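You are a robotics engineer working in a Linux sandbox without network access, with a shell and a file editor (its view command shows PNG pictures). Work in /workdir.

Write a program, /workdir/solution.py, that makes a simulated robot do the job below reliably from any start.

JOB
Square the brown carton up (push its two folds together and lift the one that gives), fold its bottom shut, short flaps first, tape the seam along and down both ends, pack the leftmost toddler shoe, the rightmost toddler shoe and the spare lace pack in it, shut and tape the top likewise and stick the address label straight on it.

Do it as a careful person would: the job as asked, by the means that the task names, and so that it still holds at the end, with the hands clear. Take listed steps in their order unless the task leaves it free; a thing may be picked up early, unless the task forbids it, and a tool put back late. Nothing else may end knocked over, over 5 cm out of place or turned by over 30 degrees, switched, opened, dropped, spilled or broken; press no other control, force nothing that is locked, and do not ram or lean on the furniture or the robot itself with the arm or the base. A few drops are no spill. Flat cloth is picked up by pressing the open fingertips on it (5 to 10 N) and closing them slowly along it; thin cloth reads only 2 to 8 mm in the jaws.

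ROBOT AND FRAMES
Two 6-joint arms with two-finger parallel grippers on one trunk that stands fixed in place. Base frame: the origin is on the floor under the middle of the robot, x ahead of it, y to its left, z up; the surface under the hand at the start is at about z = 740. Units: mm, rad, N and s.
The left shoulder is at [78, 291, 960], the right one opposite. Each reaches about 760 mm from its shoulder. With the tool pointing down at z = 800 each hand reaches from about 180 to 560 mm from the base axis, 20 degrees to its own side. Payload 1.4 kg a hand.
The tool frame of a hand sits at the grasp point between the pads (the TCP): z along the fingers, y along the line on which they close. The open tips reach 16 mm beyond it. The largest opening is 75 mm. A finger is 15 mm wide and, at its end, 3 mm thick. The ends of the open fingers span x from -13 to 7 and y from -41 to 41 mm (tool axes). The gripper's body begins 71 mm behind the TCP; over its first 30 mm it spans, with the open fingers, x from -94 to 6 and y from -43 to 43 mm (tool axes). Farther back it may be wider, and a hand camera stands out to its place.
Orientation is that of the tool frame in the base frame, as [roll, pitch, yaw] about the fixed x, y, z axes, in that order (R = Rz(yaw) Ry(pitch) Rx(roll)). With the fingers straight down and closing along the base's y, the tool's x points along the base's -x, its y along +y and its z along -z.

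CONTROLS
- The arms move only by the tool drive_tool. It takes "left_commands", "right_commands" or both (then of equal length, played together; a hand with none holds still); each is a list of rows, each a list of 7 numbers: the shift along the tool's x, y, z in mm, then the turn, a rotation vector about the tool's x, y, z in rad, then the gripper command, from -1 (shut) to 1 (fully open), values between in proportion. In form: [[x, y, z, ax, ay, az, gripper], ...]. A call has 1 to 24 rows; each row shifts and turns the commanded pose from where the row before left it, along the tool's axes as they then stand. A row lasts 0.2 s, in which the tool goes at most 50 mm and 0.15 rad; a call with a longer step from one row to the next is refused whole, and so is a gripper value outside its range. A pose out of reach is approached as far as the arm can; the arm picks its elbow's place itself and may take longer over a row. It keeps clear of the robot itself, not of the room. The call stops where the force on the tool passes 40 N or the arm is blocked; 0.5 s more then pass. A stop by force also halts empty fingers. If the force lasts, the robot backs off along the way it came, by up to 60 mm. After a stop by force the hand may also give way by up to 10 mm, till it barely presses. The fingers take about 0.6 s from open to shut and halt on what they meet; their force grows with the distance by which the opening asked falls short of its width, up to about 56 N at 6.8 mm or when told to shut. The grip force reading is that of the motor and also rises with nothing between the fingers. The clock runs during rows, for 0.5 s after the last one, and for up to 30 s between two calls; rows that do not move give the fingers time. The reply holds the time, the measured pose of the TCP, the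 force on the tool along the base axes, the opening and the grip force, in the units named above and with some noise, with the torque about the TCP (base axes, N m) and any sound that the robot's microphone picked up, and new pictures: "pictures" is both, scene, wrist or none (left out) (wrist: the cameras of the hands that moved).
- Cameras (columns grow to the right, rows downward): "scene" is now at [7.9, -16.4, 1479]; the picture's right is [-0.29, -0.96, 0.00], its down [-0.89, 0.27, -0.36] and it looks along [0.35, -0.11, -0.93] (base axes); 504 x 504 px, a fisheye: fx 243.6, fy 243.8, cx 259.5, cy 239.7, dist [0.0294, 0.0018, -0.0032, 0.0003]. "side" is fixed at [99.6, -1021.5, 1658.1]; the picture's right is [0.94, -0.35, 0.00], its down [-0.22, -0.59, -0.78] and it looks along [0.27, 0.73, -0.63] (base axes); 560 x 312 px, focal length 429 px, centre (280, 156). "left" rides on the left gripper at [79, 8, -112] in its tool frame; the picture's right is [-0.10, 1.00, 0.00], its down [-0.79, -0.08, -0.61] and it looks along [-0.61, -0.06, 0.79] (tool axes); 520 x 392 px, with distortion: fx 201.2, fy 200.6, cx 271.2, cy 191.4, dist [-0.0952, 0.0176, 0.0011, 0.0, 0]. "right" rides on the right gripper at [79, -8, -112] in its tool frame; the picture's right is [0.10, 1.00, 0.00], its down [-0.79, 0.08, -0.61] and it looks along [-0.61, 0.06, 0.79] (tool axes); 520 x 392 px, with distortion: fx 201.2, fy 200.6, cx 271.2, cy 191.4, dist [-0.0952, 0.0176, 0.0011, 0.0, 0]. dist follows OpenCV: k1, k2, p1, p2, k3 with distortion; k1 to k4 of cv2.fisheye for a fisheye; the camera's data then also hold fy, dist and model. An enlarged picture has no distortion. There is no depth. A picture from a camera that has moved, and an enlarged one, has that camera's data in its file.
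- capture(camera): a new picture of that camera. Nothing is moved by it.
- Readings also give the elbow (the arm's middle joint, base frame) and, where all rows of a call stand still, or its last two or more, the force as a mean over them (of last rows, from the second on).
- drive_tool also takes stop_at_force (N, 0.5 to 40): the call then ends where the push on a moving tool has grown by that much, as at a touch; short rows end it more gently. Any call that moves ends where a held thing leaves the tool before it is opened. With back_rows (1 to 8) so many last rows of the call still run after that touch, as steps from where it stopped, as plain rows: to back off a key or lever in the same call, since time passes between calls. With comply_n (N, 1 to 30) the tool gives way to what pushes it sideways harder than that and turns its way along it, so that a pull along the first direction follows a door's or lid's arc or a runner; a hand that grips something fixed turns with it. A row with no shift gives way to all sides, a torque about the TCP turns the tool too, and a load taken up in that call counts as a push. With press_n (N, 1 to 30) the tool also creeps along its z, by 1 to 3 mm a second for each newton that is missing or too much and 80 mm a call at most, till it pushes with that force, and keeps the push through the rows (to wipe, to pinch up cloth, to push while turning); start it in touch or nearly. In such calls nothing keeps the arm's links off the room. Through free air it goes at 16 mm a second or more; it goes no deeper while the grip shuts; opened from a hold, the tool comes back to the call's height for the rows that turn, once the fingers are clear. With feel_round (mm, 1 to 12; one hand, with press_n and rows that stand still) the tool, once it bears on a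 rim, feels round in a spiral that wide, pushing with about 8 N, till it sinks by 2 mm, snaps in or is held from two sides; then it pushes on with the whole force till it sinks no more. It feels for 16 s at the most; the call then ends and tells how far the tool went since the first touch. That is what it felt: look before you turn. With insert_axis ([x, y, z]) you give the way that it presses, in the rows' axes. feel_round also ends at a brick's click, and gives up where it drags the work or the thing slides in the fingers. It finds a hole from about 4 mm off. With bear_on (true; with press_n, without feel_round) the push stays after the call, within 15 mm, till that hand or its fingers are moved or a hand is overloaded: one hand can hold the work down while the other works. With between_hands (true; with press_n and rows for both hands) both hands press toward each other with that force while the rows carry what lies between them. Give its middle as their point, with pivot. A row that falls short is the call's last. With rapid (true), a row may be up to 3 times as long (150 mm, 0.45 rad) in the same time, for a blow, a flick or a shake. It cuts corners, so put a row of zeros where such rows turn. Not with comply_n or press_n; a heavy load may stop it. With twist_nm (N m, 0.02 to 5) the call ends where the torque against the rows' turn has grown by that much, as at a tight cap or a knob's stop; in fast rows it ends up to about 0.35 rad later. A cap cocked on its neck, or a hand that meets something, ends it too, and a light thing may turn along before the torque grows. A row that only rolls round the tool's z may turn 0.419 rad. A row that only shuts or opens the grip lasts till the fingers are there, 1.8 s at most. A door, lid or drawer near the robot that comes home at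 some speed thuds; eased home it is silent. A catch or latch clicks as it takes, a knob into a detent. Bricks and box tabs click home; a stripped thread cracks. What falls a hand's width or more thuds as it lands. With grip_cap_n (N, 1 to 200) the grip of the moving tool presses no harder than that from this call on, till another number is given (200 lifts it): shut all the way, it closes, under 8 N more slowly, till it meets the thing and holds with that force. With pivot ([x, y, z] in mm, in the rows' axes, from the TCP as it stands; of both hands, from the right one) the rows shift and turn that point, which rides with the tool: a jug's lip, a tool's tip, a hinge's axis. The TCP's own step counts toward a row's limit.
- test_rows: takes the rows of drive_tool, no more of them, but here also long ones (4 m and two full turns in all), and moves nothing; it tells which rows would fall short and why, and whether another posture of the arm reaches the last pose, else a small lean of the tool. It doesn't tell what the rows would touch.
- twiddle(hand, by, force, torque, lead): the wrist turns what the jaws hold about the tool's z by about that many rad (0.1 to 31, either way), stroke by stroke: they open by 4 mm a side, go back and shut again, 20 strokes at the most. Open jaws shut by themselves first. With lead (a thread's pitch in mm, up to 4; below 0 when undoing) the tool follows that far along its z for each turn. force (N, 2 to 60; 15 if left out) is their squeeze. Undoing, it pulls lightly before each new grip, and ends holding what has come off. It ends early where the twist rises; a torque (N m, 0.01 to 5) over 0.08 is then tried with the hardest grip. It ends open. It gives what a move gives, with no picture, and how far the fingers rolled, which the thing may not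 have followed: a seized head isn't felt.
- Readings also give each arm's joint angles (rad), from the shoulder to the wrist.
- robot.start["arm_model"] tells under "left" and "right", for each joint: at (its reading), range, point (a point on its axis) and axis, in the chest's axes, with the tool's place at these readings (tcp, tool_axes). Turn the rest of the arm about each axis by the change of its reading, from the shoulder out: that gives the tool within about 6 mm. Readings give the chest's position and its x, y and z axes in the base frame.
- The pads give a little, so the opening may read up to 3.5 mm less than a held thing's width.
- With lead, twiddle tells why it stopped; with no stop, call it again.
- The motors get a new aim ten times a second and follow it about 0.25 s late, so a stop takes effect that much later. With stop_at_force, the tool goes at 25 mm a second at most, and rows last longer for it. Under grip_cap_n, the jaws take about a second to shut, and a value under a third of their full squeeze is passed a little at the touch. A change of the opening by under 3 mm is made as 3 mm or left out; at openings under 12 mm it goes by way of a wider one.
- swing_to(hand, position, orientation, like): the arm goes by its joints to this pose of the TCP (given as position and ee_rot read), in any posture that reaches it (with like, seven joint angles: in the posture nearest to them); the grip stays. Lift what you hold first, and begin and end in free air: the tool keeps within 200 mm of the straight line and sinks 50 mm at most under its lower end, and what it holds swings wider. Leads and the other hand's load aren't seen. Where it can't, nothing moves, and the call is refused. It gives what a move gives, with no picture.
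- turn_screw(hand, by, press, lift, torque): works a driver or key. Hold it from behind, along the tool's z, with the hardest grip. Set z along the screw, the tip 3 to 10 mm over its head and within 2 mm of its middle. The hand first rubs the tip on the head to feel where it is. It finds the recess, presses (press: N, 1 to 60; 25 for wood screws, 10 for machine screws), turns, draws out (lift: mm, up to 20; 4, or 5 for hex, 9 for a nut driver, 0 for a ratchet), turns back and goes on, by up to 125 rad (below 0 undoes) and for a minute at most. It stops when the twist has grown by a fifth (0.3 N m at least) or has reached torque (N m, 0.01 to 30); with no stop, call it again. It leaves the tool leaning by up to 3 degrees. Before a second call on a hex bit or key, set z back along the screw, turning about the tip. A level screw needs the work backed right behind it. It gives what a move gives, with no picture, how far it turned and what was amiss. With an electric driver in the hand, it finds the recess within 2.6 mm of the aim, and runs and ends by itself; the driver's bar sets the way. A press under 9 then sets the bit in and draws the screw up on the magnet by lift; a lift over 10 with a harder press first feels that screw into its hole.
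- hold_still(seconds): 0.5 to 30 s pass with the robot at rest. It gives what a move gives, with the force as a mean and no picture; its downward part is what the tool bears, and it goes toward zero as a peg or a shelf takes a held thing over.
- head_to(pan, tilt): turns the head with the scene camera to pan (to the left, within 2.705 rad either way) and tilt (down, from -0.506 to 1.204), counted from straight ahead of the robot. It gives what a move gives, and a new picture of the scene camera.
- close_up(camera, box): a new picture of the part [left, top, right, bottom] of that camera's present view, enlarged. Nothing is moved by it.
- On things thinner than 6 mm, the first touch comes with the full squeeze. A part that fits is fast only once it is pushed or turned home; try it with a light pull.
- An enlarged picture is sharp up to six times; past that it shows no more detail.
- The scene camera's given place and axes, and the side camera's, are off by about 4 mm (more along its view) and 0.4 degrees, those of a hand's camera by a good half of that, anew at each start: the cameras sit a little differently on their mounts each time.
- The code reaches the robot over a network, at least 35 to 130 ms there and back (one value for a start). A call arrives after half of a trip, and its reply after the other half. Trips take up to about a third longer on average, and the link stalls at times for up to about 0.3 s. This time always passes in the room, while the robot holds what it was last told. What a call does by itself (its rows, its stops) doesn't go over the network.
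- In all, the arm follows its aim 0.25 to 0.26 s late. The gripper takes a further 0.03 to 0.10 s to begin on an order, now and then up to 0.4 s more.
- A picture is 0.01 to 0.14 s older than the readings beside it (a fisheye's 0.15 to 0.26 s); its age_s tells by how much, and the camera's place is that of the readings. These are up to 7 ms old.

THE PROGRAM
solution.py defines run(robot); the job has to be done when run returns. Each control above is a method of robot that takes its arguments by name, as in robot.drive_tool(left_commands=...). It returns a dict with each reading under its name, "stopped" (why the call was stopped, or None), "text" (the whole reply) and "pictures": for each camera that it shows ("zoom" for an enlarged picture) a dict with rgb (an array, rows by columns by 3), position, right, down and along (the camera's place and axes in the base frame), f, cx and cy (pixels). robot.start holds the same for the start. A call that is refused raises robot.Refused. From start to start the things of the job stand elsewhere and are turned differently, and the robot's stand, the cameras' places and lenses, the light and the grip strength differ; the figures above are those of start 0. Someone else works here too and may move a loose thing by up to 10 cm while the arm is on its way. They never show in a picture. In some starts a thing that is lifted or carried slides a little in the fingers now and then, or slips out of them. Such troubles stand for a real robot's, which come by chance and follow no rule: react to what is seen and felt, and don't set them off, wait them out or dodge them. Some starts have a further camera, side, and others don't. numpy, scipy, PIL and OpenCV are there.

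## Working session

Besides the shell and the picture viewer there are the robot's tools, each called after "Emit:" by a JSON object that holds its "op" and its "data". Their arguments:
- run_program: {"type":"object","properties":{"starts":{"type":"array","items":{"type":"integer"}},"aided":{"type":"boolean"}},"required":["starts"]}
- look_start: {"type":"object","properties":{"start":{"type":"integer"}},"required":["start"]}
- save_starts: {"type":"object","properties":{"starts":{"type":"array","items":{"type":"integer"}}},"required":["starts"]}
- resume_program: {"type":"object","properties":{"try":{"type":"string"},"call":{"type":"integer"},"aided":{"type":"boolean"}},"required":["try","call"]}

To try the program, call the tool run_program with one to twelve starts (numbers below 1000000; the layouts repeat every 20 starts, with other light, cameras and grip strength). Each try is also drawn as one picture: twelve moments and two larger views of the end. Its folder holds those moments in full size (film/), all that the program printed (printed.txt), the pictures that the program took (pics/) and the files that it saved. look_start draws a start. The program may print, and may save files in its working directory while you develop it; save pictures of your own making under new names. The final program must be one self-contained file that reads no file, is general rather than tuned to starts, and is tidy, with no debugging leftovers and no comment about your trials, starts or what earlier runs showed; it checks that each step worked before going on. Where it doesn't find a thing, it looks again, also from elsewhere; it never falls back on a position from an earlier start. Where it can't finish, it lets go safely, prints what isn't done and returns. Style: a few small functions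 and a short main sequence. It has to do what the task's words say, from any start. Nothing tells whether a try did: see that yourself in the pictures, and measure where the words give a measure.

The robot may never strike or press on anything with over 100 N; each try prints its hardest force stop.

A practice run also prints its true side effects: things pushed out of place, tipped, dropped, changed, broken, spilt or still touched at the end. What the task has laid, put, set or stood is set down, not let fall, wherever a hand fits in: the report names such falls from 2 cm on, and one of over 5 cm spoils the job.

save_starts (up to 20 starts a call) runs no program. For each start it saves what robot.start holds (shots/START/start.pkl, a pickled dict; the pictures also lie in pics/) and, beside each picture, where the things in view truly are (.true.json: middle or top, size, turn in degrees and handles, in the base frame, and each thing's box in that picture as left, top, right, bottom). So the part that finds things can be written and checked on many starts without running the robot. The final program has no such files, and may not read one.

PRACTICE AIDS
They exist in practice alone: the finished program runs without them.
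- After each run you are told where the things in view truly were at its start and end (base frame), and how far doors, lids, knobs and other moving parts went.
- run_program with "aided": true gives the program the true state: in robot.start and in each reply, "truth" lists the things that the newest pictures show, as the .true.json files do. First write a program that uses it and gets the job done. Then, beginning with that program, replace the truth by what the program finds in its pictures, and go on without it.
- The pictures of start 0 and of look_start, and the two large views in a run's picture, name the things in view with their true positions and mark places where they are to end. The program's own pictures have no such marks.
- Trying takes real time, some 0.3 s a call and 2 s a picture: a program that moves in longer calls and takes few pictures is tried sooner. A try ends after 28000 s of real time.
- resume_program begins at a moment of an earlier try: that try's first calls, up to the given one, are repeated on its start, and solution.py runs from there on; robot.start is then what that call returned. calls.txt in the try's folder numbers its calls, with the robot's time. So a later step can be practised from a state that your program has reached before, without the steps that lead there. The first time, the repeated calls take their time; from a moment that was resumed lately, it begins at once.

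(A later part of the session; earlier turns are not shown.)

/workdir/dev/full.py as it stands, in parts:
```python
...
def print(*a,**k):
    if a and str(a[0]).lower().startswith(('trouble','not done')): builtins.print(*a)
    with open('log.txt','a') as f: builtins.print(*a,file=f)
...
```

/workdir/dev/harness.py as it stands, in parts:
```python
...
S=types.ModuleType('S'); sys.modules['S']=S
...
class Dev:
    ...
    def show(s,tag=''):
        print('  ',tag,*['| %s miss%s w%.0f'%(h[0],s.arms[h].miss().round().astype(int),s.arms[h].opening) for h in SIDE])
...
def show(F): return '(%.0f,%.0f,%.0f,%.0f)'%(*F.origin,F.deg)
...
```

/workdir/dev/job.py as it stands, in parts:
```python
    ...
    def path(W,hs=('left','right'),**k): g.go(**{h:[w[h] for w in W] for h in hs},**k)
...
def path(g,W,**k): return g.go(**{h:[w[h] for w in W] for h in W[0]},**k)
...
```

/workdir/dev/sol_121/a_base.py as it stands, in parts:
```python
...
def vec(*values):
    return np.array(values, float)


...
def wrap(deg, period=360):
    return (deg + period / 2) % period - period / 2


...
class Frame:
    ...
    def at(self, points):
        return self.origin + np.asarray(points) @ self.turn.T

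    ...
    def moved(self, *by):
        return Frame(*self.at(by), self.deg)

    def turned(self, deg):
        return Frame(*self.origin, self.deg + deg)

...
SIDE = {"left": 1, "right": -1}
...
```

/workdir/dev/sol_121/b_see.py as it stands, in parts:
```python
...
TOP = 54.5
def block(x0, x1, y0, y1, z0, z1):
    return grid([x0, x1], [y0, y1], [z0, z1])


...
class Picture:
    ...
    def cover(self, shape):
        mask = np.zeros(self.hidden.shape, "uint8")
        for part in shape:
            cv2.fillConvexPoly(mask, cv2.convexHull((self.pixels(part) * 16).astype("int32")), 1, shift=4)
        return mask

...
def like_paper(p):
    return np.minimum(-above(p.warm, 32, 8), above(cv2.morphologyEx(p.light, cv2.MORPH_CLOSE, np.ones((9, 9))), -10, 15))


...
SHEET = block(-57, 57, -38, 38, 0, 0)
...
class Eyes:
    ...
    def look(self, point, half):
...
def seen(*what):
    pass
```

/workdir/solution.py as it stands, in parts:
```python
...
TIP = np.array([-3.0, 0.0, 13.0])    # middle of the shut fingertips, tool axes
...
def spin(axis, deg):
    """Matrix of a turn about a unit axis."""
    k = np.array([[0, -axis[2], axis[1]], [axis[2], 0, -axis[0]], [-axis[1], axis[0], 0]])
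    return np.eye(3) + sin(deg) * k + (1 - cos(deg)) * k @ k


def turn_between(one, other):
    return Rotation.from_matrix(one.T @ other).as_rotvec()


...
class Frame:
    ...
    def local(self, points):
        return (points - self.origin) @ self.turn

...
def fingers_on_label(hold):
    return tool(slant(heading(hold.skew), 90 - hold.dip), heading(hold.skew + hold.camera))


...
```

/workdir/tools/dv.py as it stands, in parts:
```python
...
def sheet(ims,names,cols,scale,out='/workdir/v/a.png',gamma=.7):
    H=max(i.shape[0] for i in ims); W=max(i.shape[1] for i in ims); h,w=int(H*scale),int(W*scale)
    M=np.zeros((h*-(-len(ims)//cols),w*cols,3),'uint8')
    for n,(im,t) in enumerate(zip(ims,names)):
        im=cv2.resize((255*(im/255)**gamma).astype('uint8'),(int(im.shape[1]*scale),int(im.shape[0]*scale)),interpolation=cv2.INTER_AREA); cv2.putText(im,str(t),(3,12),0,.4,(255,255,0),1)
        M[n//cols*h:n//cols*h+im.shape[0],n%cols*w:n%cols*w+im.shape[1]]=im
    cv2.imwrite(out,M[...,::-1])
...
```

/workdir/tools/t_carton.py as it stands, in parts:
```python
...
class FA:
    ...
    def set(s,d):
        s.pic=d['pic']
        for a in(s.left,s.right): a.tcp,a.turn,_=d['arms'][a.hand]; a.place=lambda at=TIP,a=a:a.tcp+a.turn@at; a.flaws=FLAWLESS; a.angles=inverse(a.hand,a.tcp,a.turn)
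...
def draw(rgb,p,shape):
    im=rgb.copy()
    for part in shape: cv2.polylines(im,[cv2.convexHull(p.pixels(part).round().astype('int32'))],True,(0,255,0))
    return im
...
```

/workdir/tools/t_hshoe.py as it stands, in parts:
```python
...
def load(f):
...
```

View /workdir/v/a.png

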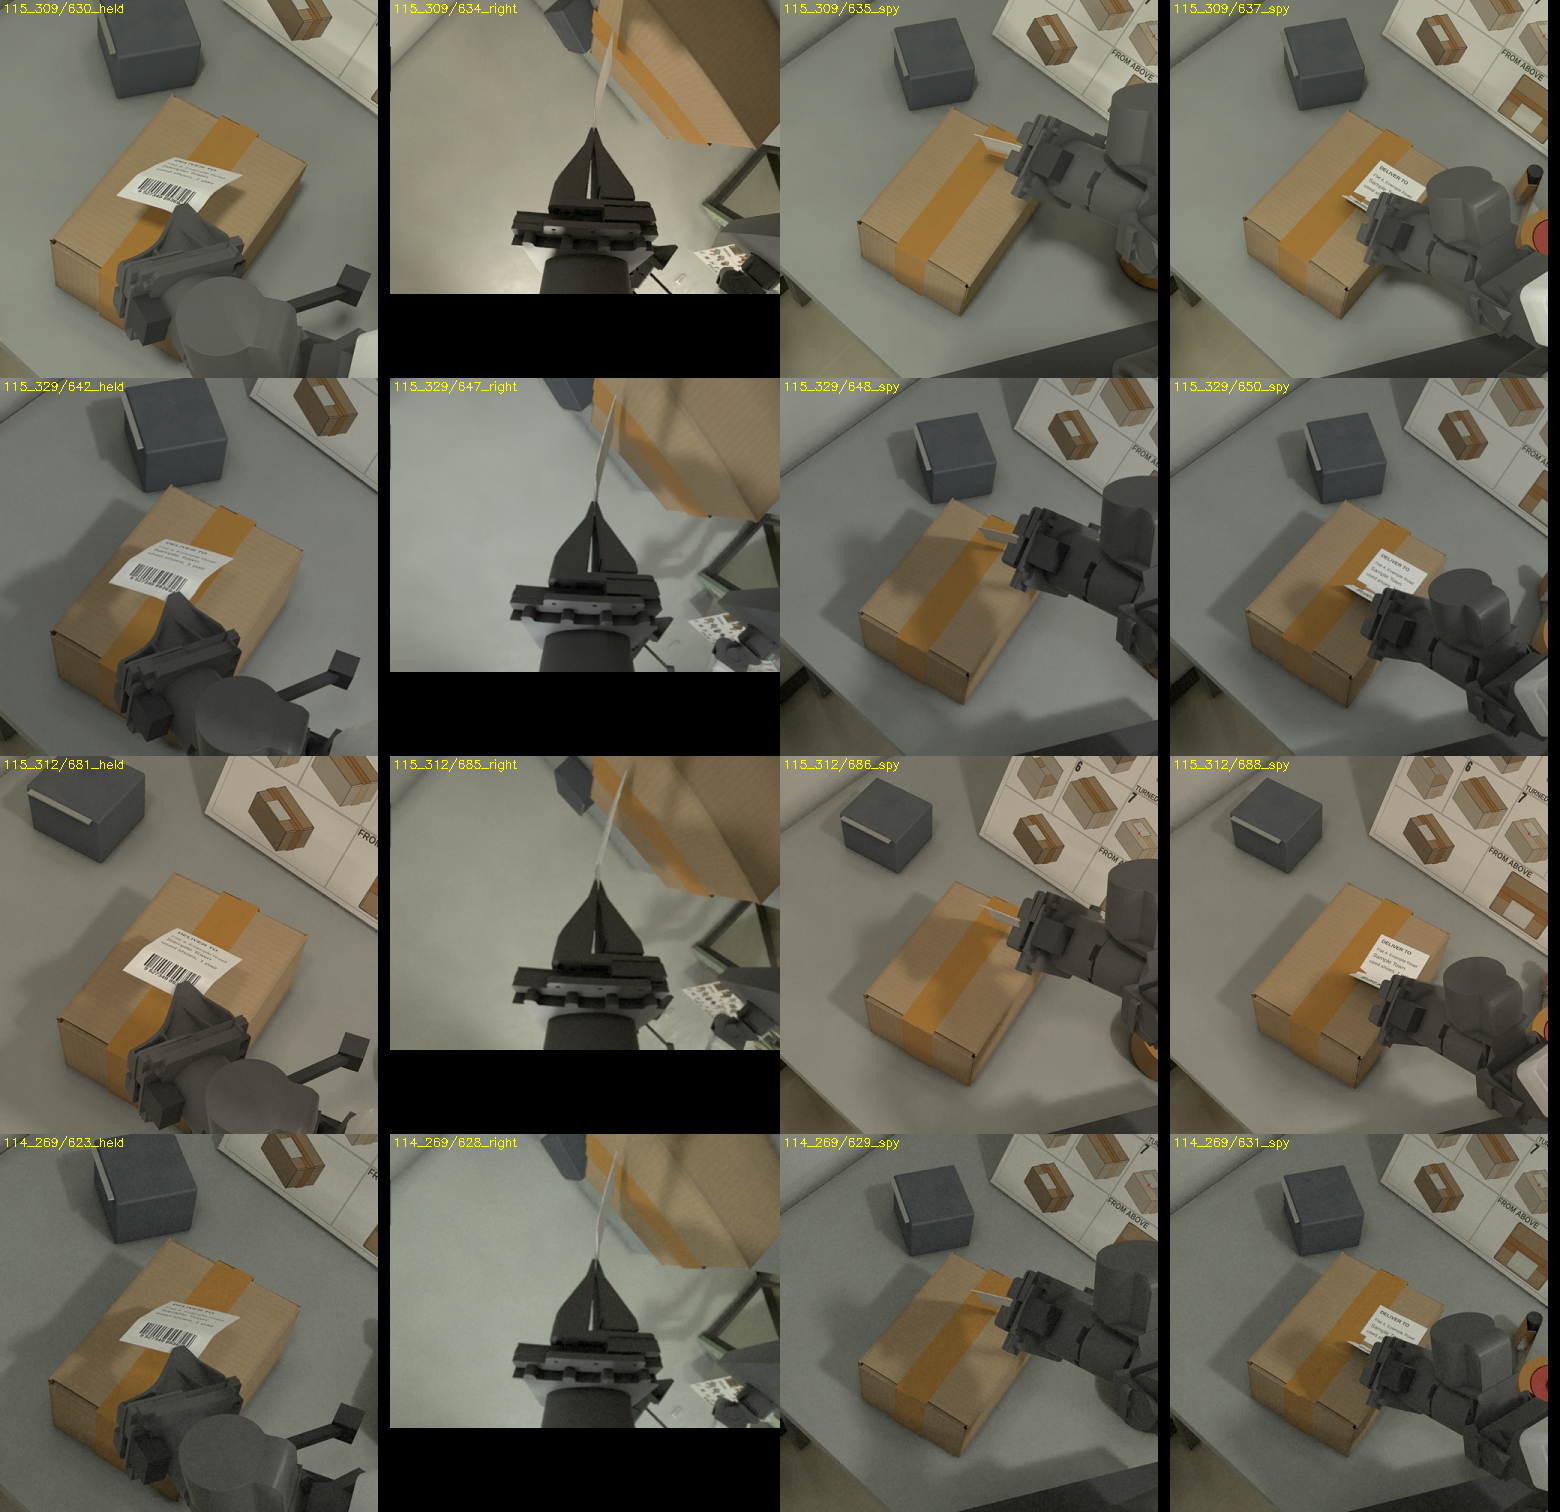

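```bash
cd /workdir; cat > tools/t_lean.py <<'E'
import sys; sys.path.insert(0,'/workdir/dev')
from harness import *
for r,fin in (('115_start309',1),('115_start312',5),('115_start329',1),('114_start269',3),('114_start272',-8),('110_start229',-7),('110_start232',-1)):
    fs=sorted(glob.glob(f'/workdir/runs/{r}/d_*.pkl')); i=[k for k,f in enumerate(fs) if 'held' in f][-1]
    fit,hold,box=pickle.load(open(fs[i],'rb'))['F']; deg=fit[2]
    h=hold._replace(skew=hold.skew-deg,pitch=38+abs(hold.skew)/6); T=box.turn@spin(Y,h.pitch)@fingers_on_label(h); o=[]
    for f in fs[i+2:i+4]:
        d=pickle.load(open(f,'rb')); tcp,turn,_=d['arms']['right']; o.append((np.degrees(box.turn.T@T@turn_between(T,turn)).round(),box.local(tcp+turn@(TIP+3*Z)).round(),(d['ride']['right'][0]*100).round()))
    print(r,fin,show(box),round(deg),*o[0][:2],*o[1])
E
python3 tools/t_lean.py; cat sol/c_flat.py | sed -n 1,60p; cat tools/t_all.py; cat runs/122_start408/printed.txt | cut -c1-300 | head -30; cat runs/123_start413/solution.py | head -40;  cat runs/123_start413/printed.txt | cut -c1-300 | head -40
```

```text
115_start309 1 (413,-212,794,-48) 3 [0. 1. 3.] [ 10. -66. 165.] [-6.  4.  3.] [-36. -66.  72.] [ 30. -47. 299. -37. 150. -82.]
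115_start312 5 (435,-181,794,-46) -1 [-0.  1.  3.] [ 10. -66. 166.] [-2.  1.  3.] [-34. -67.  73.] [ 34. -11. 299. -81. 146. -87.]
115_start329 1 (427,-185,794,-47) 1 [1. 0. 3.] [  9. -70. 166.] [-4.  1.  2.] [-32. -71.  71.] [ 37. -30. 300. -62. 153. -80.]
114_start269 3 (414,-213,794,-48) 3 [-1.  0.  3.] [ -9. -67. 165.] [-6.  3.  2.] [-34. -69.  72.] [ 28. -48. 300. -38. 149. -83.]
114_start272 -8 (432,-181,794,-45) -7 [-0.  1.  3.] [ -8. -61. 165.] [-5.  2.  4.] [-35. -65.  70.] [ 25.  -5. 300. -89. 127. -91.]
110_start229 -7 (411,-211,794,-50) 1 [-1.  1. -0.] [ -9. -66. 164.] [-7.  3. -1.] [-37. -64.  70.] [ 43. -45. 299. -41. 168. -71.]
110_start232 -1 (430,-183,794,-47) -13 [-0.  0.  0.] [-10. -64. 167.] [-9.  4.  2.] [-36. -63.  73.] [ 24. -11. 300. -82. 124. -89.]


# ---------------------------------------------------------------- the flat carton

UPRIGHT = tool(-Z, -Y)
FLAT_AREA = patch(-FOLD, FOLD, -136, 136)
FOLD_HANDS = patch(-FOLD - 92, -FOLD, 0, 80), patch(FOLD, FOLD + 34, -15, 40)      # the room that they need
VIEWS = {       # places of a hand's camera, and the side of the hand that it is on
    "left": [(240, 50, 1000, -120), (330, 150, 1000, 150), (420, 150, 1000, 90), (420, -50, 1000, 30),
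             (240, -150, 1060, 0), (330, 150, 1000, 30), (240, -50, 1000, 120)],
    "right": [(500, -250, 1000, 60), (240, -350, 1060, 30), (240, -350, 1000, 120), (240, -50, 1000, 150),
              (240, -50, 1060, -30), (240, -350, 1060, -60), (420, -350, 1000, -90)]}


def at_rest(hand, swing=0, reach=0):
    out = heading(swing)
    return Goal(SHOULDER[hand] + np.clip(reach, 175 + abs(swing), 470) * out + (20 if reach else 70) * Z, tool(slant(out, 10), -out))


REST = {"left": at_rest("left"), "right": at_rest("right", -65)}


def rest_hands(arms, hands=SIDE):
    """Hands up, and out of the head's view."""
    for _ in range(4):
        rest = {hand: REST[hand] for hand in hands if np.linalg.norm(arms[hand].place() - REST[hand].point) > 30}
        low = {hand: Z * (930 - arms[hand].place()[2]) for hand in rest if arms[hand].place()[2] < 920}
        if not rest:
            return arms.regain(hands)
        with suppress(Trouble):
            if low:
                arms.shift(30, **low)
            arms.travel(rest)
    raise Trouble("the hands don't come clear")


def look_for(arms, eyes, kind, count=1):
    """Things of a kind: seen by the head, or else by a hand's camera from several sides."""
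    hand, known = "right" if kind is GUN else "left", eyes.places.get(kind.name)
    middle, within = (vec(280, -480, TABLE), 380) if kind is GUN else (vec(450, -20, TABLE), 500)
    views = [at_rest(hand, swing) for swing in ((-65, -30, 0, -90) if kind is GUN else (-30, 30, 0))]
    if known and eyes.box:
        middle, within, way = known[0].origin, 80 + 70 * count + 40 * eyes.failures, known[0].origin - SHOULDER[hand]
        views.insert(0, at_rest(hand, bearing(way), np.hypot(*way[:2]) - 70))
    found = [] if eyes.box else eyes.find(kind, middle, within, count)
    for view in views:
        if len(found) == count:
            break
        arms.travel({hand: view._replace(jaw=75)})
        found = eyes.find(kind, middle, within, count, eyes.peek(hand, view.point))
        if len(found) < count or not eyes.box:
            found = max(eyes.find(kind, middle, within, count), found, key=len)
    if len(found) < count:
        raise Trouble(f"the {kind.name} can't be found")
    rightmost = (known or sorted(found, key=lambda thing: -thing.origin[1]))[-1]
    eyes.places[kind.name] = sorted(found, key=lambda thing: -np.linalg.norm(thing.origin - rightmost.origin))
    return eyes.places[kind.name][0]


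def look_round(arms, eyes):
"all steps on an ideal robot: leans and clearances. t_all.py steps|all layouts"
import sys; sys.path.insert(0,'/workdir/dev')
from mock import *
import io,contextlib
ROOMS=pickle.load(open('/workdir/looks/rooms.pkl','rb'))
_aim=Arm.aim; worst={}
def aim(s,g):
    r=_aim(s,g); tcp,turn=forward(s.hand,s.wish)[:2]; worst[s.hand[0]]=max(worst.get(s.hand[0],(0,)),(round(np.degrees(np.linalg.norm(turn_between(g.turn,turn)))),m.n-n0)); return r
Arm.aim=aim
stiff(); S.print=S.log=lambda *a,**k:None; Arm.strain=lambda s:NIL
def grip(s,h,j,most=200):
    s[h].jaw=j if j else 45 if most<99 else 22 if sys._getframe(1).f_code.co_name=='take_gun' else .3 if sys._getframe(1).f_code.co_name=='take_label' else 3; s.move({h:s[h].goal._replace(jaw=None)}); return s[h].jaw
Arms.grip=grip
class ME(Eyes):
    def __init__(s,k):
        s.corner=Frame(*ROOMS[k]); WALLS[:]=[s.corner]; s.failures=0; s.places={}; s.T=things(k); s.flaps=s.box=None
        if not any(t[0]=='leaflet' for t in s.T): s.T.append(('leaflet',(*s.corner.at((560 if k==13 else 618,-500,0))[:2],s.corner.deg-90),(420,193,265)))
        def fr(p,o=0): u=bearing(vec(*p[:2],0)-SHOULDER['left']); return Frame(*p[:2],740,u+wrap(p[2]+o-u,180))
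        D={n:p for n,p,_ in s.T}; L=LAY[k]
        s.places={SHOE.name:sorted([fr(p,90) for p in L['shoes']],key=lambda f:-f.origin[1]),PACK.name:[fr(D['pack'])],LABEL.name:[fr(L['label'][0],90)],GUN.name:[Frame(*D['gun'][:2],740,wrap(D['gun'][2]))],FLAT.name:[Frame(*L['flat'][0][:2],740,L['flat'][0][2])]}
        g=s.places[GUN.name][0]; s.T=[t for t in s.T if t[0]!='gun']+[('gun',(*g.at((x,y,0))[:2],g.deg+d),sz) for x,y,d,sz in((35,10,0,(88,88,56)),(35,10,45,(88,88,56)),(-89,-17,0,(128,22,44)),(115,-45,0,(76,34,56)))]
        s.leaflet=np.zeros(MAP.shape[:2],'uint8'); cv2.fillConvexPoly(s.leaflet,cv2.convexHull(cells(Frame(*D['leaflet'][:2],740,D['leaflet'][2]).at(block(-210,210,-96,250,0,1)))),1); s.chart()
    def carton(s,f=None,**k): s.flaps=f or s.flaps; s.box.shear=0; s.box.flaps=vec(*s.flaps); return s.box
    def carton_from(s,h): return s.box
    def label_from(s,h,l): return l
    def label_in(s,h): return h.skew/6,0
    def thing_from(s,h,k): return s.places[k.name][0]
    def peek(s,*a): return s
    def gaping(s): return False
    def tape_on(s,p): return float(p is LANE)
    def find(s,kind,*a): return s.places.get(kind.name) or [s.box.moved(0,-42,-TOP)]
S.look_for=lambda a,e,kind,n=1:e.places[kind.name][0]; S.locate=lambda e,kind,*a:e.places[kind.name]
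_slide=S.slide_flat
def slide(a,e,f,end): _slide(a,e,f,end); e.places[FLAT.name]=[end]; notes.append(show(end))
S.slide_flat=slide
_fetch=S.fetch
def fetch_(a,e,kind): notes.append('fetch'); return _fetch(a,e,kind)
S.fetch=fetch_
_steer=S.steer
def steer_(a,e,side,deg,spots): 
    c=e.carton; n=[0]
    def c2(f=None):
        n[0]+=1
        if n[0]>2: e.box=station(e,e.box.origin[2],spots)
        return c()
    e.carton=c2; r=_steer(a,e,side,deg,spots); del e.carton; return r
S.steer=steer_
def seam(arms,e,box):
    R=Roller(arms,box); R.hover(125); arms.move(*[R.goal(*a) for a in ((165,95,92),(163,0,92),(135,0,92),(135,70,92),(60,65,88))]); arms.move(straddle(box,35),side_hold(box,35),side_hold(box,0))
    arms.move(*[R.goal(*a) for a in ((20,65,74),(-20,65,60),(-65,65,41),(-110,65,22),(-140,40,22),(-149,30,18,NIL,0,6),(-138,30,18,NIL,0,4),(-135,3,27),(-140,3,58),(-160,3,38),(-170,90,38,NIL,-35))],speed=15); R.hover(100); arms.move(side_hold(box,60))
S.tape_seam=seam
S.reach_down=lambda a,h,over:a.settle(over(0))
_bg=S.best_grasp
def bg(*a):
    r=_bg(*a)
    if len(a)>3: notes.append(' '.join(notes)+' g%d/%d/%d'%r+' '*k)
    return r
S.best_grasp=bg
_lh=S.label_hold
def lh(*a): h=_lh(*a); notes.append(show(a[0])+str(tuple(h))+" "*k); return h
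S.label_hold=lh
def surface(box,flaps):
    P=carton_shape(box.origin[2],0,flaps); u=np.linspace(0,1,25)[:,None,None]; v=np.linspace(0,1,15)[None,:,None]
    return box.at(np.concatenate([(p[0]+(p[6]-p[0])*u+(p[2]-p[0])*v).reshape(-1,3) for p in P]))
def watch(name):
    f=getattr(Arms,name)
    def g(s,step,*a,**k):
        i=len(m.log); r=f(s,step,*a,**k); fr=sys._getframe(1)
        if getattr(e,'box',None) and e.flaps:
            Q=surface(e.box,e.flaps)
            for h in step:
                d=[(np.linalg.norm(B[0][:,None]-Q,axis=2).min(1)-B[1]).min() for B in (balls(h,*P[h],J[h]) for n,P,J in m.log[i:])]
                if min(d)<(25 if name=='travel' else 8): near.append('%s:%d-%s-%s %d(%d..%d)'%(fr.f_code.co_name,fr.f_lineno,name,h[0],min(d),d[0],d[-1]))
        return r
    setattr(Arms,name,g)
near=[]
if os.environ.get('DEV'):
    _rows=Arm.rows_to
    def rows_to(s,q,count):
        fr=sys._getframe(1)
        while fr.f_code.co_name in('move','<listcomp>','settle','shift','travel','g'): fr=fr.f_back
        P=np.array([(lambda t:t[0]+t[1]@s.goal.at)(forward(s.hand,a)) for a in np.linspace(s.told,q,7)]); d=P[-1]-P[0]; L=np.linalg.norm(d); u=d/(L+1e-9)
        dev=np.linalg.norm(P-P[0]-np.clip((P-P[0])@u,0,L)[:,None]*u,axis=1).max(); t='%s:%d-%s %d/%d'%(fr.f_code.co_name,fr.f_lineno,s.hand[0],dev,L)
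        if dev>float(os.environ['DEV']) and t not in near and fr.f_code.co_name not in('<module>','rest_hands','grip','seam'): near.append(t)
        return _rows(s,q,count)
    Arm.rows_to=rows_to
if os.environ.get('NEAR'): watch('travel'); watch('settle')
want=range(99) if sys.argv[1]=='all' else list(map(int,sys.argv[1].split(','))); said=set()
for k in map(int,sys.argv[2:]):
    m=Mock(); n0=0; e=ME(k); arms=Arms(m); e.arms=arms; rest_hands(arms)
    for i,(name,fn,*a) in enumerate(STEPS):
        if i>max(want): break
        if min(want)>=20>i: e.box=station(e,ON_BOTTOM); e.places[SHOE.name]=e.places[PACK.name]=[]; e.chart(); continue
        worst.clear(); notes=[]; n0=m.n; m.log=[]
        try:
            if i in(1,2):
                for *eye,side in VIEWS[a[0]]: arms.move({a[0]:Goal(vec(*eye),tool(vec(360,-170,TABLE)-eye,heading(side))@spin(Y,22),75,NIL,HAND_CORNERS[0])},speed=45)
                arms.move({a[0]:REST[a[0]]})
            elif i: fn(arms,e,*a)
        except Trouble as x: print(k,i,name,'TROUBLE',x); break
        if i not in want or not i: continue
        T=[t for t in e.T if not(t[0] in('shoe','pack') and i>=12 or t[0]=='gun' and 'tape' in name or t[0]=='feeder' and i==20)]
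        with contextlib.redirect_stdout(io.StringIO()): W=report(m,T)
        o=' '.join(notes[-1:]+[near.pop(0) for _ in near[:]]+['%s %d@%d'%(n,*v) for n,v in W.items() if v[0]<(0 if n in('ql','qr','mast','plate','hands') else -15 if 'shoe' in n else 8)]+['lean-%s %d@%d'%(h,*v) for h,v in worst.items() if v[0]>7])
        if o and (i,o) not in said: print('%d/%d'%(k,i),o,end=' | '); said.add((i,o))
    print()
time: 636.7
left_position: [488.5, -169.4, 1038.0]
left_ee_rot: [-1.859, 1.141, 2.644]
left_ft_force: [-6.9, 3.4, -6.3]
left_ft_torque: [0.09, 0.06, 0.04]
left_grip_width: 74.9
left_finger_force: 0.0
left_joint angles: [0.581, 1.33, 0.0, 0.077, 0.501, 0.367, 0.098]
left_elbow: [290.9, 148.0, 1022.8]
right_position: [317.3, -328.9, 1071.5]
right_ee_rot: [2.286, 0.141, 2.25]
right_ft_force: [-2.0, 6.6, -4.6]
right_ft_torque: [-0.12, 0.01, -0.1]
right_grip_width: 74.9
right_finger_force: 0.1
right_joint angles: [-0.632, -0.304, 0.0, 1.948, 1.084, 0.787, 0.368]
right_elbow: [12.0, -265.0, 1212.1]
left joints allow a turn about the tool's z of: [0.0, 0.0]
right joints allow a turn about the tool's z of: [1.745, -2.618]
chest position: [-0.1, -0.0, 959.9]
chest axes: [[1.0, 0.0, 0.0], [0.0, 1.0, 0.0], [0.0, 0.0, 1.0]]
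head pan, tilt: [-0.25, 1.15]
def run(robot):
    print(robot.start['text'][:1500])
    robot.capture(camera='left'); robot.capture(camera='right'); robot.close_up(camera='scene',box=[130,60,390,320])
time: 582.0
left_position: [408.7, 31.7, 942.4]
left_ee_rot: [-2.218, 0.229, 2.82]
left_ft_force: [2.7, -1.2, 17.9]
left_ft_torque: [-0.07, -0.02, 0.07]
left_grip_width: 0.0
left_finger_force: 36.5
left_joint angles: [0.347, 0.607, 0.0, 1.424, 0.846, 0.654, 0.044]
left_elbow: [220.1, 242.0, 1177.0]
right_position: [168.9, 87.7, 1046.2]
right_ee_rot: [-1.55, 0.695, -0.885]
right_ft_force: [0.5, 4.1, -4.4]
right_ft_torque: [0.16, 0.33, -0.03]
right_grip_width: 21.8
right_finger_force: 50.1
right_joint angles: [1.707, 0.075, 0.0, 2.393, -0.93, 2.606, -0.904]
right_elbow: [55.1, -261.1, 1223.1]
right hand out of reach, approached as far as the arm can: row 1 (row 1: the arm would meet the robot's body; short by 5.0 mm and 0.035 rad)
right joints allow a turn about the tool's z of: [2.967, 0.0]
chest position: [-0.1, 0.2, 960.0]
chest axes: [[1.0, 0.0, 0.0002], [0.0, 1.0, 0.0], [-0.0002, 0.0, 1.0]]
head pan, tilt: [-0.25, 1.152]
```

```bash
cd /workdir; grep -n "class Eyes" -A75 sol/b_see.py; ls tools | tr '\n' ' '; cat tools/t_held*.py | head -30; diff <(grep -A10 "^def true_up" dev/built_116.py) <(grep -A10 "^def true_up" dev/built_121.py); ls dev
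```

```text
316:class Eyes:
317-    def __init__(self, arms):
318-        self.arms = arms
319-        self.turn_head(0)
320-        self.table = self.head.table_colour(MAP[105:205, 90:240])
321-        self.errors = {"scene": mounting_error(self.head), "left": np.zeros(6), "right": np.zeros(6)}
322-        self.turn_head(-0.25)
323-        self.tables = {hand: [] for hand in SIDE}
324-        self.corner = self.leaflet = self.clear = self.box = self.flaps = None
325-        self.places = {}        # where the things of each kind were last seen
326-        self.failures = 0       # of the present step
327-
328-    def turn_head(self, pan):
329-        self.head = Picture(self.arms.call("head_to", pan=pan, tilt=1.15)["pictures"]["scene"])
330-        self.head.hidden = self.head.cover(self.robot_shape()[1:]) > 0
331-
332-    def robot_shape(self):
333-        parts, girth = [block(-75, 170, -435, 435, 810, 860)], drum(0, 0, 50, -35, 35)
334-        for arm in (self.arms.left, self.arms.right):
335-            joints = forward(arm.hand, arm.angles, arm.flaws)[2]
336-            chain = [joints[0] - 70 * Z, *joints[1:5], arm.place(-25 * Z), arm.place(HAND_CORNERS[0]), joints[4]]
337-            parts += [np.r_[one + girth, other + girth] for one, other in zip(chain, chain[1:])]
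338-        return parts
339-
340-    def look(self, point, half):
341-        u, v = self.head.pixels(point).clip(half, len(self.head.logs) - half).astype(int).tolist()
342-        reply = self.arms.call("close_up", camera="scene", box=[u - half, v - half, u + half, v + half])
343-        picture = Picture(reply["pictures"]["zoom"])
344-        picture.remount(self.errors["scene"])
345-        picture.balance(self.table)
346-        picture.hidden = picture.cover(self.robot_shape()) > 0
347-        return picture
348-
349-    def find(self, kind, near, within, count=1, picture=None):
350-        """Things of a kind, but for those that are packed. With no picture given, the head looks."""
351-        allowed = around(near, within)
352-        if self.box and kind.name in GRASPS:
353-            allowed &= (abs(self.box.local(MAP)[..., :2]) > [135, 100]).any(2) & (self.corner.local(MAP)[..., 0] > 0)
354-        return locate(picture or self.look(near, int(min(45 + within / 5, 125))), kind, allowed, count)
355-
356-    def peek(self, hand, near):
357-        picture = Picture(self.arms.call("capture", camera=hand)["pictures"][hand])
358-        picture.ride(hand, self.arms[hand].angles, self.arms[hand].flaws, self.errors[hand])
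359-        self.tables[hand].append(picture.table_colour(near * [1, 1, 0] + patch(-150, 300, -300, 300, TABLE)[None]))
360-        picture.balance(np.median(self.tables[hand], axis=0))
361-        picture.hidden = picture.light < -90
362-        return picture
363-
364-    def carton_from(self, hand):
365-        """The carton's frame as a hand that is close to it sees it."""
366-        box, picture = self.box, self.peek(hand, self.box.origin)
367-        shape = carton_shape(box.origin[2], box.shear, box.flaps)
368-        by, match = picture.fit(like_carton, lambda *by: box.moved(*by).at(shape), NIL, vec(6, 6, 6), trust=25)
369-        seen("near", picture, by, 1, match)
370-        if match < 0.66 or np.linalg.norm(by) > 35:
371-            raise Trouble("the carton isn't where it was")
372-        return box.moved(*by)
373-
374-    def thing_from(self, hand, kind):
375-        """The frame of the leftmost thing of a kind as a hand that is close to it sees it, or None.
376-        A shoe is seen end on, so the head's view tells better how it is turned."""
377-        def looks(p):
378-            return cv2.morphologyEx(np.float32(kind.looks(p) * ~p.hidden), cv2.MORPH_CLOSE, np.ones((13, 13)))
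379-        thing, *others = self.places[kind.name]
380-        picture, place = self.peek(hand, thing.origin), vec(*thing.origin, thing.deg)
381-        for _ in range(2):
382-            place[2] = TABLE
383-            place, match = picture.fit(looks, lambda *at: placed(kind, Frame(*at)), place, vec(10, 10, 3.5, 4 * (kind is not SHOE)),
384-                                       trust=12, besides=placed(kind, *others))
385-        place[2] = TABLE + np.clip((place[2] - TABLE) / 2, 0, 8 * (hand == "left"))
386-        seen(kind.name, picture, Frame(*place), 1, match)
387-        return Frame(*place) if match > 0.5 else None
388-
389-    def label_from(self, hand, label):
390-        """The frame of the label on its feeder as a hand that is close to it sees it."""
391-        picture, place = self.peek(hand, label.origin), vec(*label.origin, label.deg)
__pycache__ build.py dry.py dv.py e ed.py handerr.py l layouts.py lint.py maps.py mont.py packs.py pn.py pv.py t_369.py t_373.py t_413.py t_all.py t_box.py t_cal.py t_cal10.py t_cal2.py t_cal3.py t_cal4.py t_cal5.py t_cal6.py t_cal7.py t_cal8.py t_cal9.py t_carton.py t_corner.py t_far.py t_far2.py t_far3.py t_far4.py t_flat.py t_gun.py t_held.py t_hshoe.py t_inbox.py t_lab.py t_label.py t_lean.py t_map.py t_over.py t_pack.py t_pinch.py t_plan.py t_roller.py t_see.py t_short.py t_spot.py t_spot2.py t_spot3.py t_spot4.py t_tape.py t_wall.py t_wall2.py t_wall3.py t_wshoe.py t_wshoe2.py t_wshoe3.py tb.py import sys; sys.path[:0]=['/workdir/dev','/workdir/tools']
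from t_carton import *
from full import true_box
ims=[];N=[]
for f in sorted(glob.glob('/workdir/runs/'+sys.argv[1]+'/d_*_left.pkl')):
    d=pickle.load(open(f,'rb')); tcp,turn,_=d['arms']['left']; p=Picture(d['pic'])
    ax=Rotation.from_matrix(np.array([[-.1,1,0],[-.79,-.08,-.61],[-.61,-.06,.79]]).T).as_matrix()
    p.eye,p.axes=tcp+turn@vec(79,8,-112),turn@ax
    n=int(f.split('_')[-2]); d2=pickle.load(open(f.replace('%03d_left'%n,'%03d_spy'%(n+1)),'rb')); t=true_box(d2['truth'],876); T=Frame(*t['c'][:2],876,wrap(bearing(t['a'])+55,180)-55)
    p.balance(p.table_colour(T.origin*[1,1,0]+740*Z+patch(-150,350,-350,350)[None])); p.hidden=p.light<-90
    F=fit_carton(p,T.moved(5,12,0),SHUT); print(f[14:],T.local(F.origin)[:2],'%.1f'%(F.deg-T.deg),F.shear.round(),F.flaps.round(),'%.2f'%F.match)
    ims.append(draw(d['pic']['rgb'],p,F.at(carton_shape(876,F.shear,F.flaps)))); N.append(f[14:26])
    A=FA(os.path.dirname(f)); e=Eyes(A); A.set(d2); e.box=T.moved(5,12,0); p=e.look(T.origin,75); F=fit_carton(p,e.box,SHUT); print('     head',T.local(F.origin)[:2],'%.1f'%(F.deg-T.deg),F.shear.round(),F.flaps.round(),'%.2f'%F.match)
    ims.append(draw(d2['pic']['rgb'],p,F.at(carton_shape(876,F.shear,F.flaps)))); N.append(f[14:26])
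sheet(ims,N,4,.6)
__pycache__
built_112.py
built_116.py
built_117.py
built_121.py
cal8.pkl
cal_088_start3.pkl
cal_088_start43.pkl
calplan.py
calplan2.py
calplan3.py
calplan4.py
calq.pkl
cam.py
col.py
d0.py
exp043.py
exp067.py
exp072.py
exp106.py
fitcol.py
full.py
gun.py
harness.py
job.py
kin.py
mock.py
peek.py
plan2.py
plan3.py
plan4.py
plan5.py
plan_flaps.py
plan_tape.py
rig.py
sol_114
sol_117
sol_121
stub.py
styles.py
views4.pkl
```

```bash
cd /workdir; sed -n 1,30p tools/t_carton.py; sed -n 442,484p sol/b_see.py
tools/e <<'E'
sub(B,'''    def survey(self):''','''    def label_on(self, top):
        """How far the label's end that lies on the carton is turned from this frame; 0 if it can't be seen."""
        picture, near_end = self.look(top.origin, 60), top.at(block(-150, 5, -130, 130, 0, 25))
        card = picture.cover([self.box.at(block(-116, 116, -83, 83, TOP, TOP))])
        fit, match = picture.fit(lambda p: like_paper(p) * card, lambda x, y, deg: [top.moved(x, y, 0).turned(deg).at(SHEET - 45 * X)],
                                 vec(55, 0, 0), vec(8, 10, 4), trust=3, besides=[near_end])
        seen("held", picture, (fit, top), 1, match)
        return fit[2] * (match > 0.6)

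    def survey(self):''')
E
cat > tools/t_laid.py <<'E'
import sys; sys.path[:0]=['/workdir/dev','/workdir/tools']
from t_carton import *
from full import true_box
ims=[];N=[]
def sn(n,p,F,s,m): global got; got=p,F,m
S.seen=sn
for r in sorted(glob.glob('/workdir/runs/'+sys.argv[1])):
    fs=sorted(glob.glob(r+'/d_*.pkl')); I=[k for k,f in enumerate(fs) if 'held' in f]
    if not I or len(fs)<I[-1]+7: continue
    i=I[-1]; fit,hold,box=pickle.load(open(fs[i],'rb'))['F']; d=pickle.load(open(fs[i+3],'rb')); d2=pickle.load(open(fs[i+5],'rb'))
    A=FA(r); e=Eyes(A); A.set(d); e.box=box
    for h in SIDE: A[h].angles,A[h].flaws=d['ride'][h][:2]
    top=box.moved(0,-41,TOP); deg=e.label_on(top); p,F,m=got
    tr=[[round(wrap(x['yaw']+90-box.deg,180),1) for x in q['truth'] if x['name']=='address label'] for q in (d,d2)]
    print(r[14:],hold.hand[0],hold.skew,hold.camera,F[0].round(1),'%.2f'%m,tr)
    x,y,a=F[0]; ims.append(draw(d['pic']['rgb'],p,[top.moved(x,y,0).turned(a).at(SHEET-45*X)])[120:380,150:410]); N.append(r[14:])
sheet(ims,N,8,.8)
E
time python3 tools/t_laid.py '11[0-5]_*'
```

```text
import sys,time; sys.path[:0]=['/workdir/dev','/workdir/tools']
from harness import *
from dv import sheet
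from PIL import Image
def loadpic(f):
    p=json.load(open(f[:-4]+'.json')); p['rgb']=np.array(Image.open(f).convert('RGB')); return p
class FA:
    def __init__(s,run):
        s.left,s.right=[types.SimpleNamespace(hand=h) for h in SIDE]; s.set(pickle.load(open(sorted(glob.glob(run+'/d_*'))[0],'rb')))
        s.pic=loadpic([f for f in sorted(glob.glob(run+'/pics/*_scene.png')) if '/000' not in f][0])
    def set(s,d):
        s.pic=d['pic']
        for a in(s.left,s.right): a.tcp,a.turn,_=d['arms'][a.hand]; a.place=lambda at=TIP,a=a:a.tcp+a.turn@at; a.flaws=FLAWLESS; a.angles=inverse(a.hand,a.tcp,a.turn)
    def __getitem__(s,h): return getattr(s,h)
    def call(s,n,**k): return dict(pictures={c:s.pic for c in('scene','zoom','left','right')})
def draw(rgb,p,shape):
    im=rgb.copy()
    for part in shape: cv2.polylines(im,[cv2.convexHull(p.pixels(part).round().astype('int32'))],True,(0,255,0))
    return im
last={}
S.seen=lambda n,p,F,s,m:last.update(p=p,F=F,s=s,m=m)
if __name__=='__main__':
  ims=[];N=[]
  for run in sorted(glob.glob('/workdir/runs/'+sys.argv[1])):
    fs=sorted(glob.glob(run+'/d_*box*'))
    if not fs: continue
    A=FA(run); e=Eyes(A); print(run[14:],e.error*[1,1,1,57,57,57])
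    for f in fs:
        d=pickle.load(open(f,'rb')); A.set(d); z=min((ON_SIDE,ON_FLAPS,ON_BOTTOM),key=lambda z:abs(z-d['c'][2])); T=Frame(*d['c'][:2],z,wrap(bearing(d['a'])+55,180)-55)
        now={t['name']:t.get('now') for t in d['truth']}; fl=[now.get('brown carton %s bottom flap'%n) for n in('left','right','back','front')]
    def carton(self, flaps=None, least_match=0.66):
        """The squared carton's frame."""
        self.flaps = flaps or self.flaps
        for half, turns in ((95, [0]), (130, [-35, 0, 35])):
            box = fit_carton(self.look(self.box.origin + 30 * Z, half), self.box, self.flaps, turns)
            if box.match > least_match:
                self.box = box
                return box
        raise Trouble("the carton isn't as it should be")

    def gaping(self):
        """Whether the carton's dark inside shows where the right flap should lie."""
        picture = self.look(self.box.origin + TOP * Z, 65)
        left, right = (np.median(picture.sample(picture.light, self.box.at(patch(x, x + 50, -50, 10, 50))[None])) for x in (-110, 50))
        print("   gaping", round(right - left))
        return right < left - 24

    def roller(self):
        """Where the roller of the gun in the right hand is."""
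        arm = self.arms.right

        def place(points, along, across, deg):
            return arm.tcp + (in_hand(points + vec(along, 0, across)) @ spin(Y, deg)) @ arm.turn.T
        picture = self.look(arm.place(in_hand(NIL)), 80)
        picture.hidden &= picture.warm < 12
        slip, match = picture.fit(lambda p: np.maximum(like_red(p), like_tape(p)), lambda *e: [place(p, *e) for p in WHOLE_GUN],
                                  NIL, vec(6, 6, 3), trust=40)
        seen("roller", picture, place(ROLLER, *slip), 1, match)
        if match < 0.45:
            raise Trouble("the tape gun isn't in the hand as it should be")
        return place(ROLLER, *slip)

    def tape_on(self, points):
        """The part of these points of the carton that has tape on it."""
        picture = self.look(self.box.at(points).mean(0), 65)
        on, *beside = (picture.sample(picture.warm, self.box.at(points + y * Y)[None]) for y in (0, -50, 50))
        tape = on > np.mean(beside, axis=0) + 8
        print("   tape", "".join(".#"[int(t)] for t in tape[0, ::2]) if 0 < tape.mean() < 1 else tape.mean())
        return tape.mean()


def seen(*what):
    pass
lint done
110_start226 l -30 -90 [50.5 -0.8  0.7] 0.74 [[np.float64(-0.0)], [np.float64(-0.0)]]
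110_start229 r 60 -90 [ 47.4 -14.2  -7.9] 0.65 [[np.float64(-8.3)], [np.float64(-8.3)]]
110_start231 l 0 90 [48.9  0.6  1.9] 0.73 [[np.float64(0.6)], [np.float64(-0.4)]]
110_start232 r 60 -90 [ 41.1 -12.1   2.3] 0.65 [[np.float64(-2.4)], [np.float64(-1.4)]]
110_start234 l -15 90 [ 30.3 -19.7   0.4] 0.51 [[np.float64(-1.1)], [np.float64(-1.1)]]
114_start263 l 0 90 [39.4 -4.9  0.6] 0.66 [[np.float64(-0.5)], [np.float64(-0.5)]]
114_start269 r 60 -90 [48.  -9.4  2.1] 0.71 [[np.float64(-0.2)], [np.float64(-1.2)]]
114_start272 r 60 -90 [ 41.7 -17.4  -9.5] 0.65 [[np.float64(-10.6)], [np.float64(-10.6)]]
114_start273 l -30 -90 [39.3 -4.6  0.4] 0.68 [[np.float64(-0.3)], [np.float64(-0.3)]]
114_start274 l -15 90 [39.  -0.8  1.7] 0.66 [[np.float64(-0.4)], [np.float64(-0.4)]]
114_start277 l 0 90 [41.5 -5.7  0.9] 0.67 [[np.float64(0.3)], [np.float64(0.3)]]
114_start284 l 0 90 [46.5 -1.1  2.9] 0.69 [[np.float64(0.2)], [np.float64(0.2)]]
114_start287 l 0 90 [48.9 -4.4  1.8] 0.72 [[np.float64(0.2)], [np.float64(0.2)]]
115_start302 l -15 90 [42.6 -3.8  1.7] 0.69 [[np.float64(0.5)], [np.float64(-0.5)]]
115_start304 l 0 90 [47.6 -0.8  1.5] 0.71 [[np.float64(0.3)], [np.float64(0.3)]]
115_start305 l -15 90 [51.  -0.7  0.7] 0.75 [[np.float64(0.7)], [np.float64(0.7)]]
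115_start309 r 60 -90 [47.3 -5.6 -3.3] 0.72 [[np.float64(-3.7)], [np.float64(-3.7)]]
115_start310 l 0 90 [ 26.9 -13.2   1.3] 0.47 [[np.float64(-0.4)], [np.float64(-1.4)]]
115_start311 l 0 90 [51.4 -0.7  1.2] 0.75 [[np.float64(0.1)], [np.float64(0.1)]]
115_start312 r 60 -90 [44.3 -6.4  3.4] 0.69 [[np.float64(1.3)], [np.float64(1.3)]]
115_start313 l -30 -90 [42.5 -2.4  0.5] 0.70 [[np.float64(-0.3)], [np.float64(-0.3)]]
115_start315 l -30 90 [44.4  0.3  1.6] 0.70 [[np.float64(-0.2)], [np.float64(-1.2)]]
115_start316 l 0 90 [39.4 -1.8  1.8] 0.68 [[np.float64(-0.4)], [np.float64(-0.4)]]
115_start329 r 60 -90 [50.  -7.4 -1.2] 0.73 [[np.float64(-3.5)], [np.float64(-3.5)]]
real	0m2.510s
user	0m1.986s
sys	0m0.127s
```

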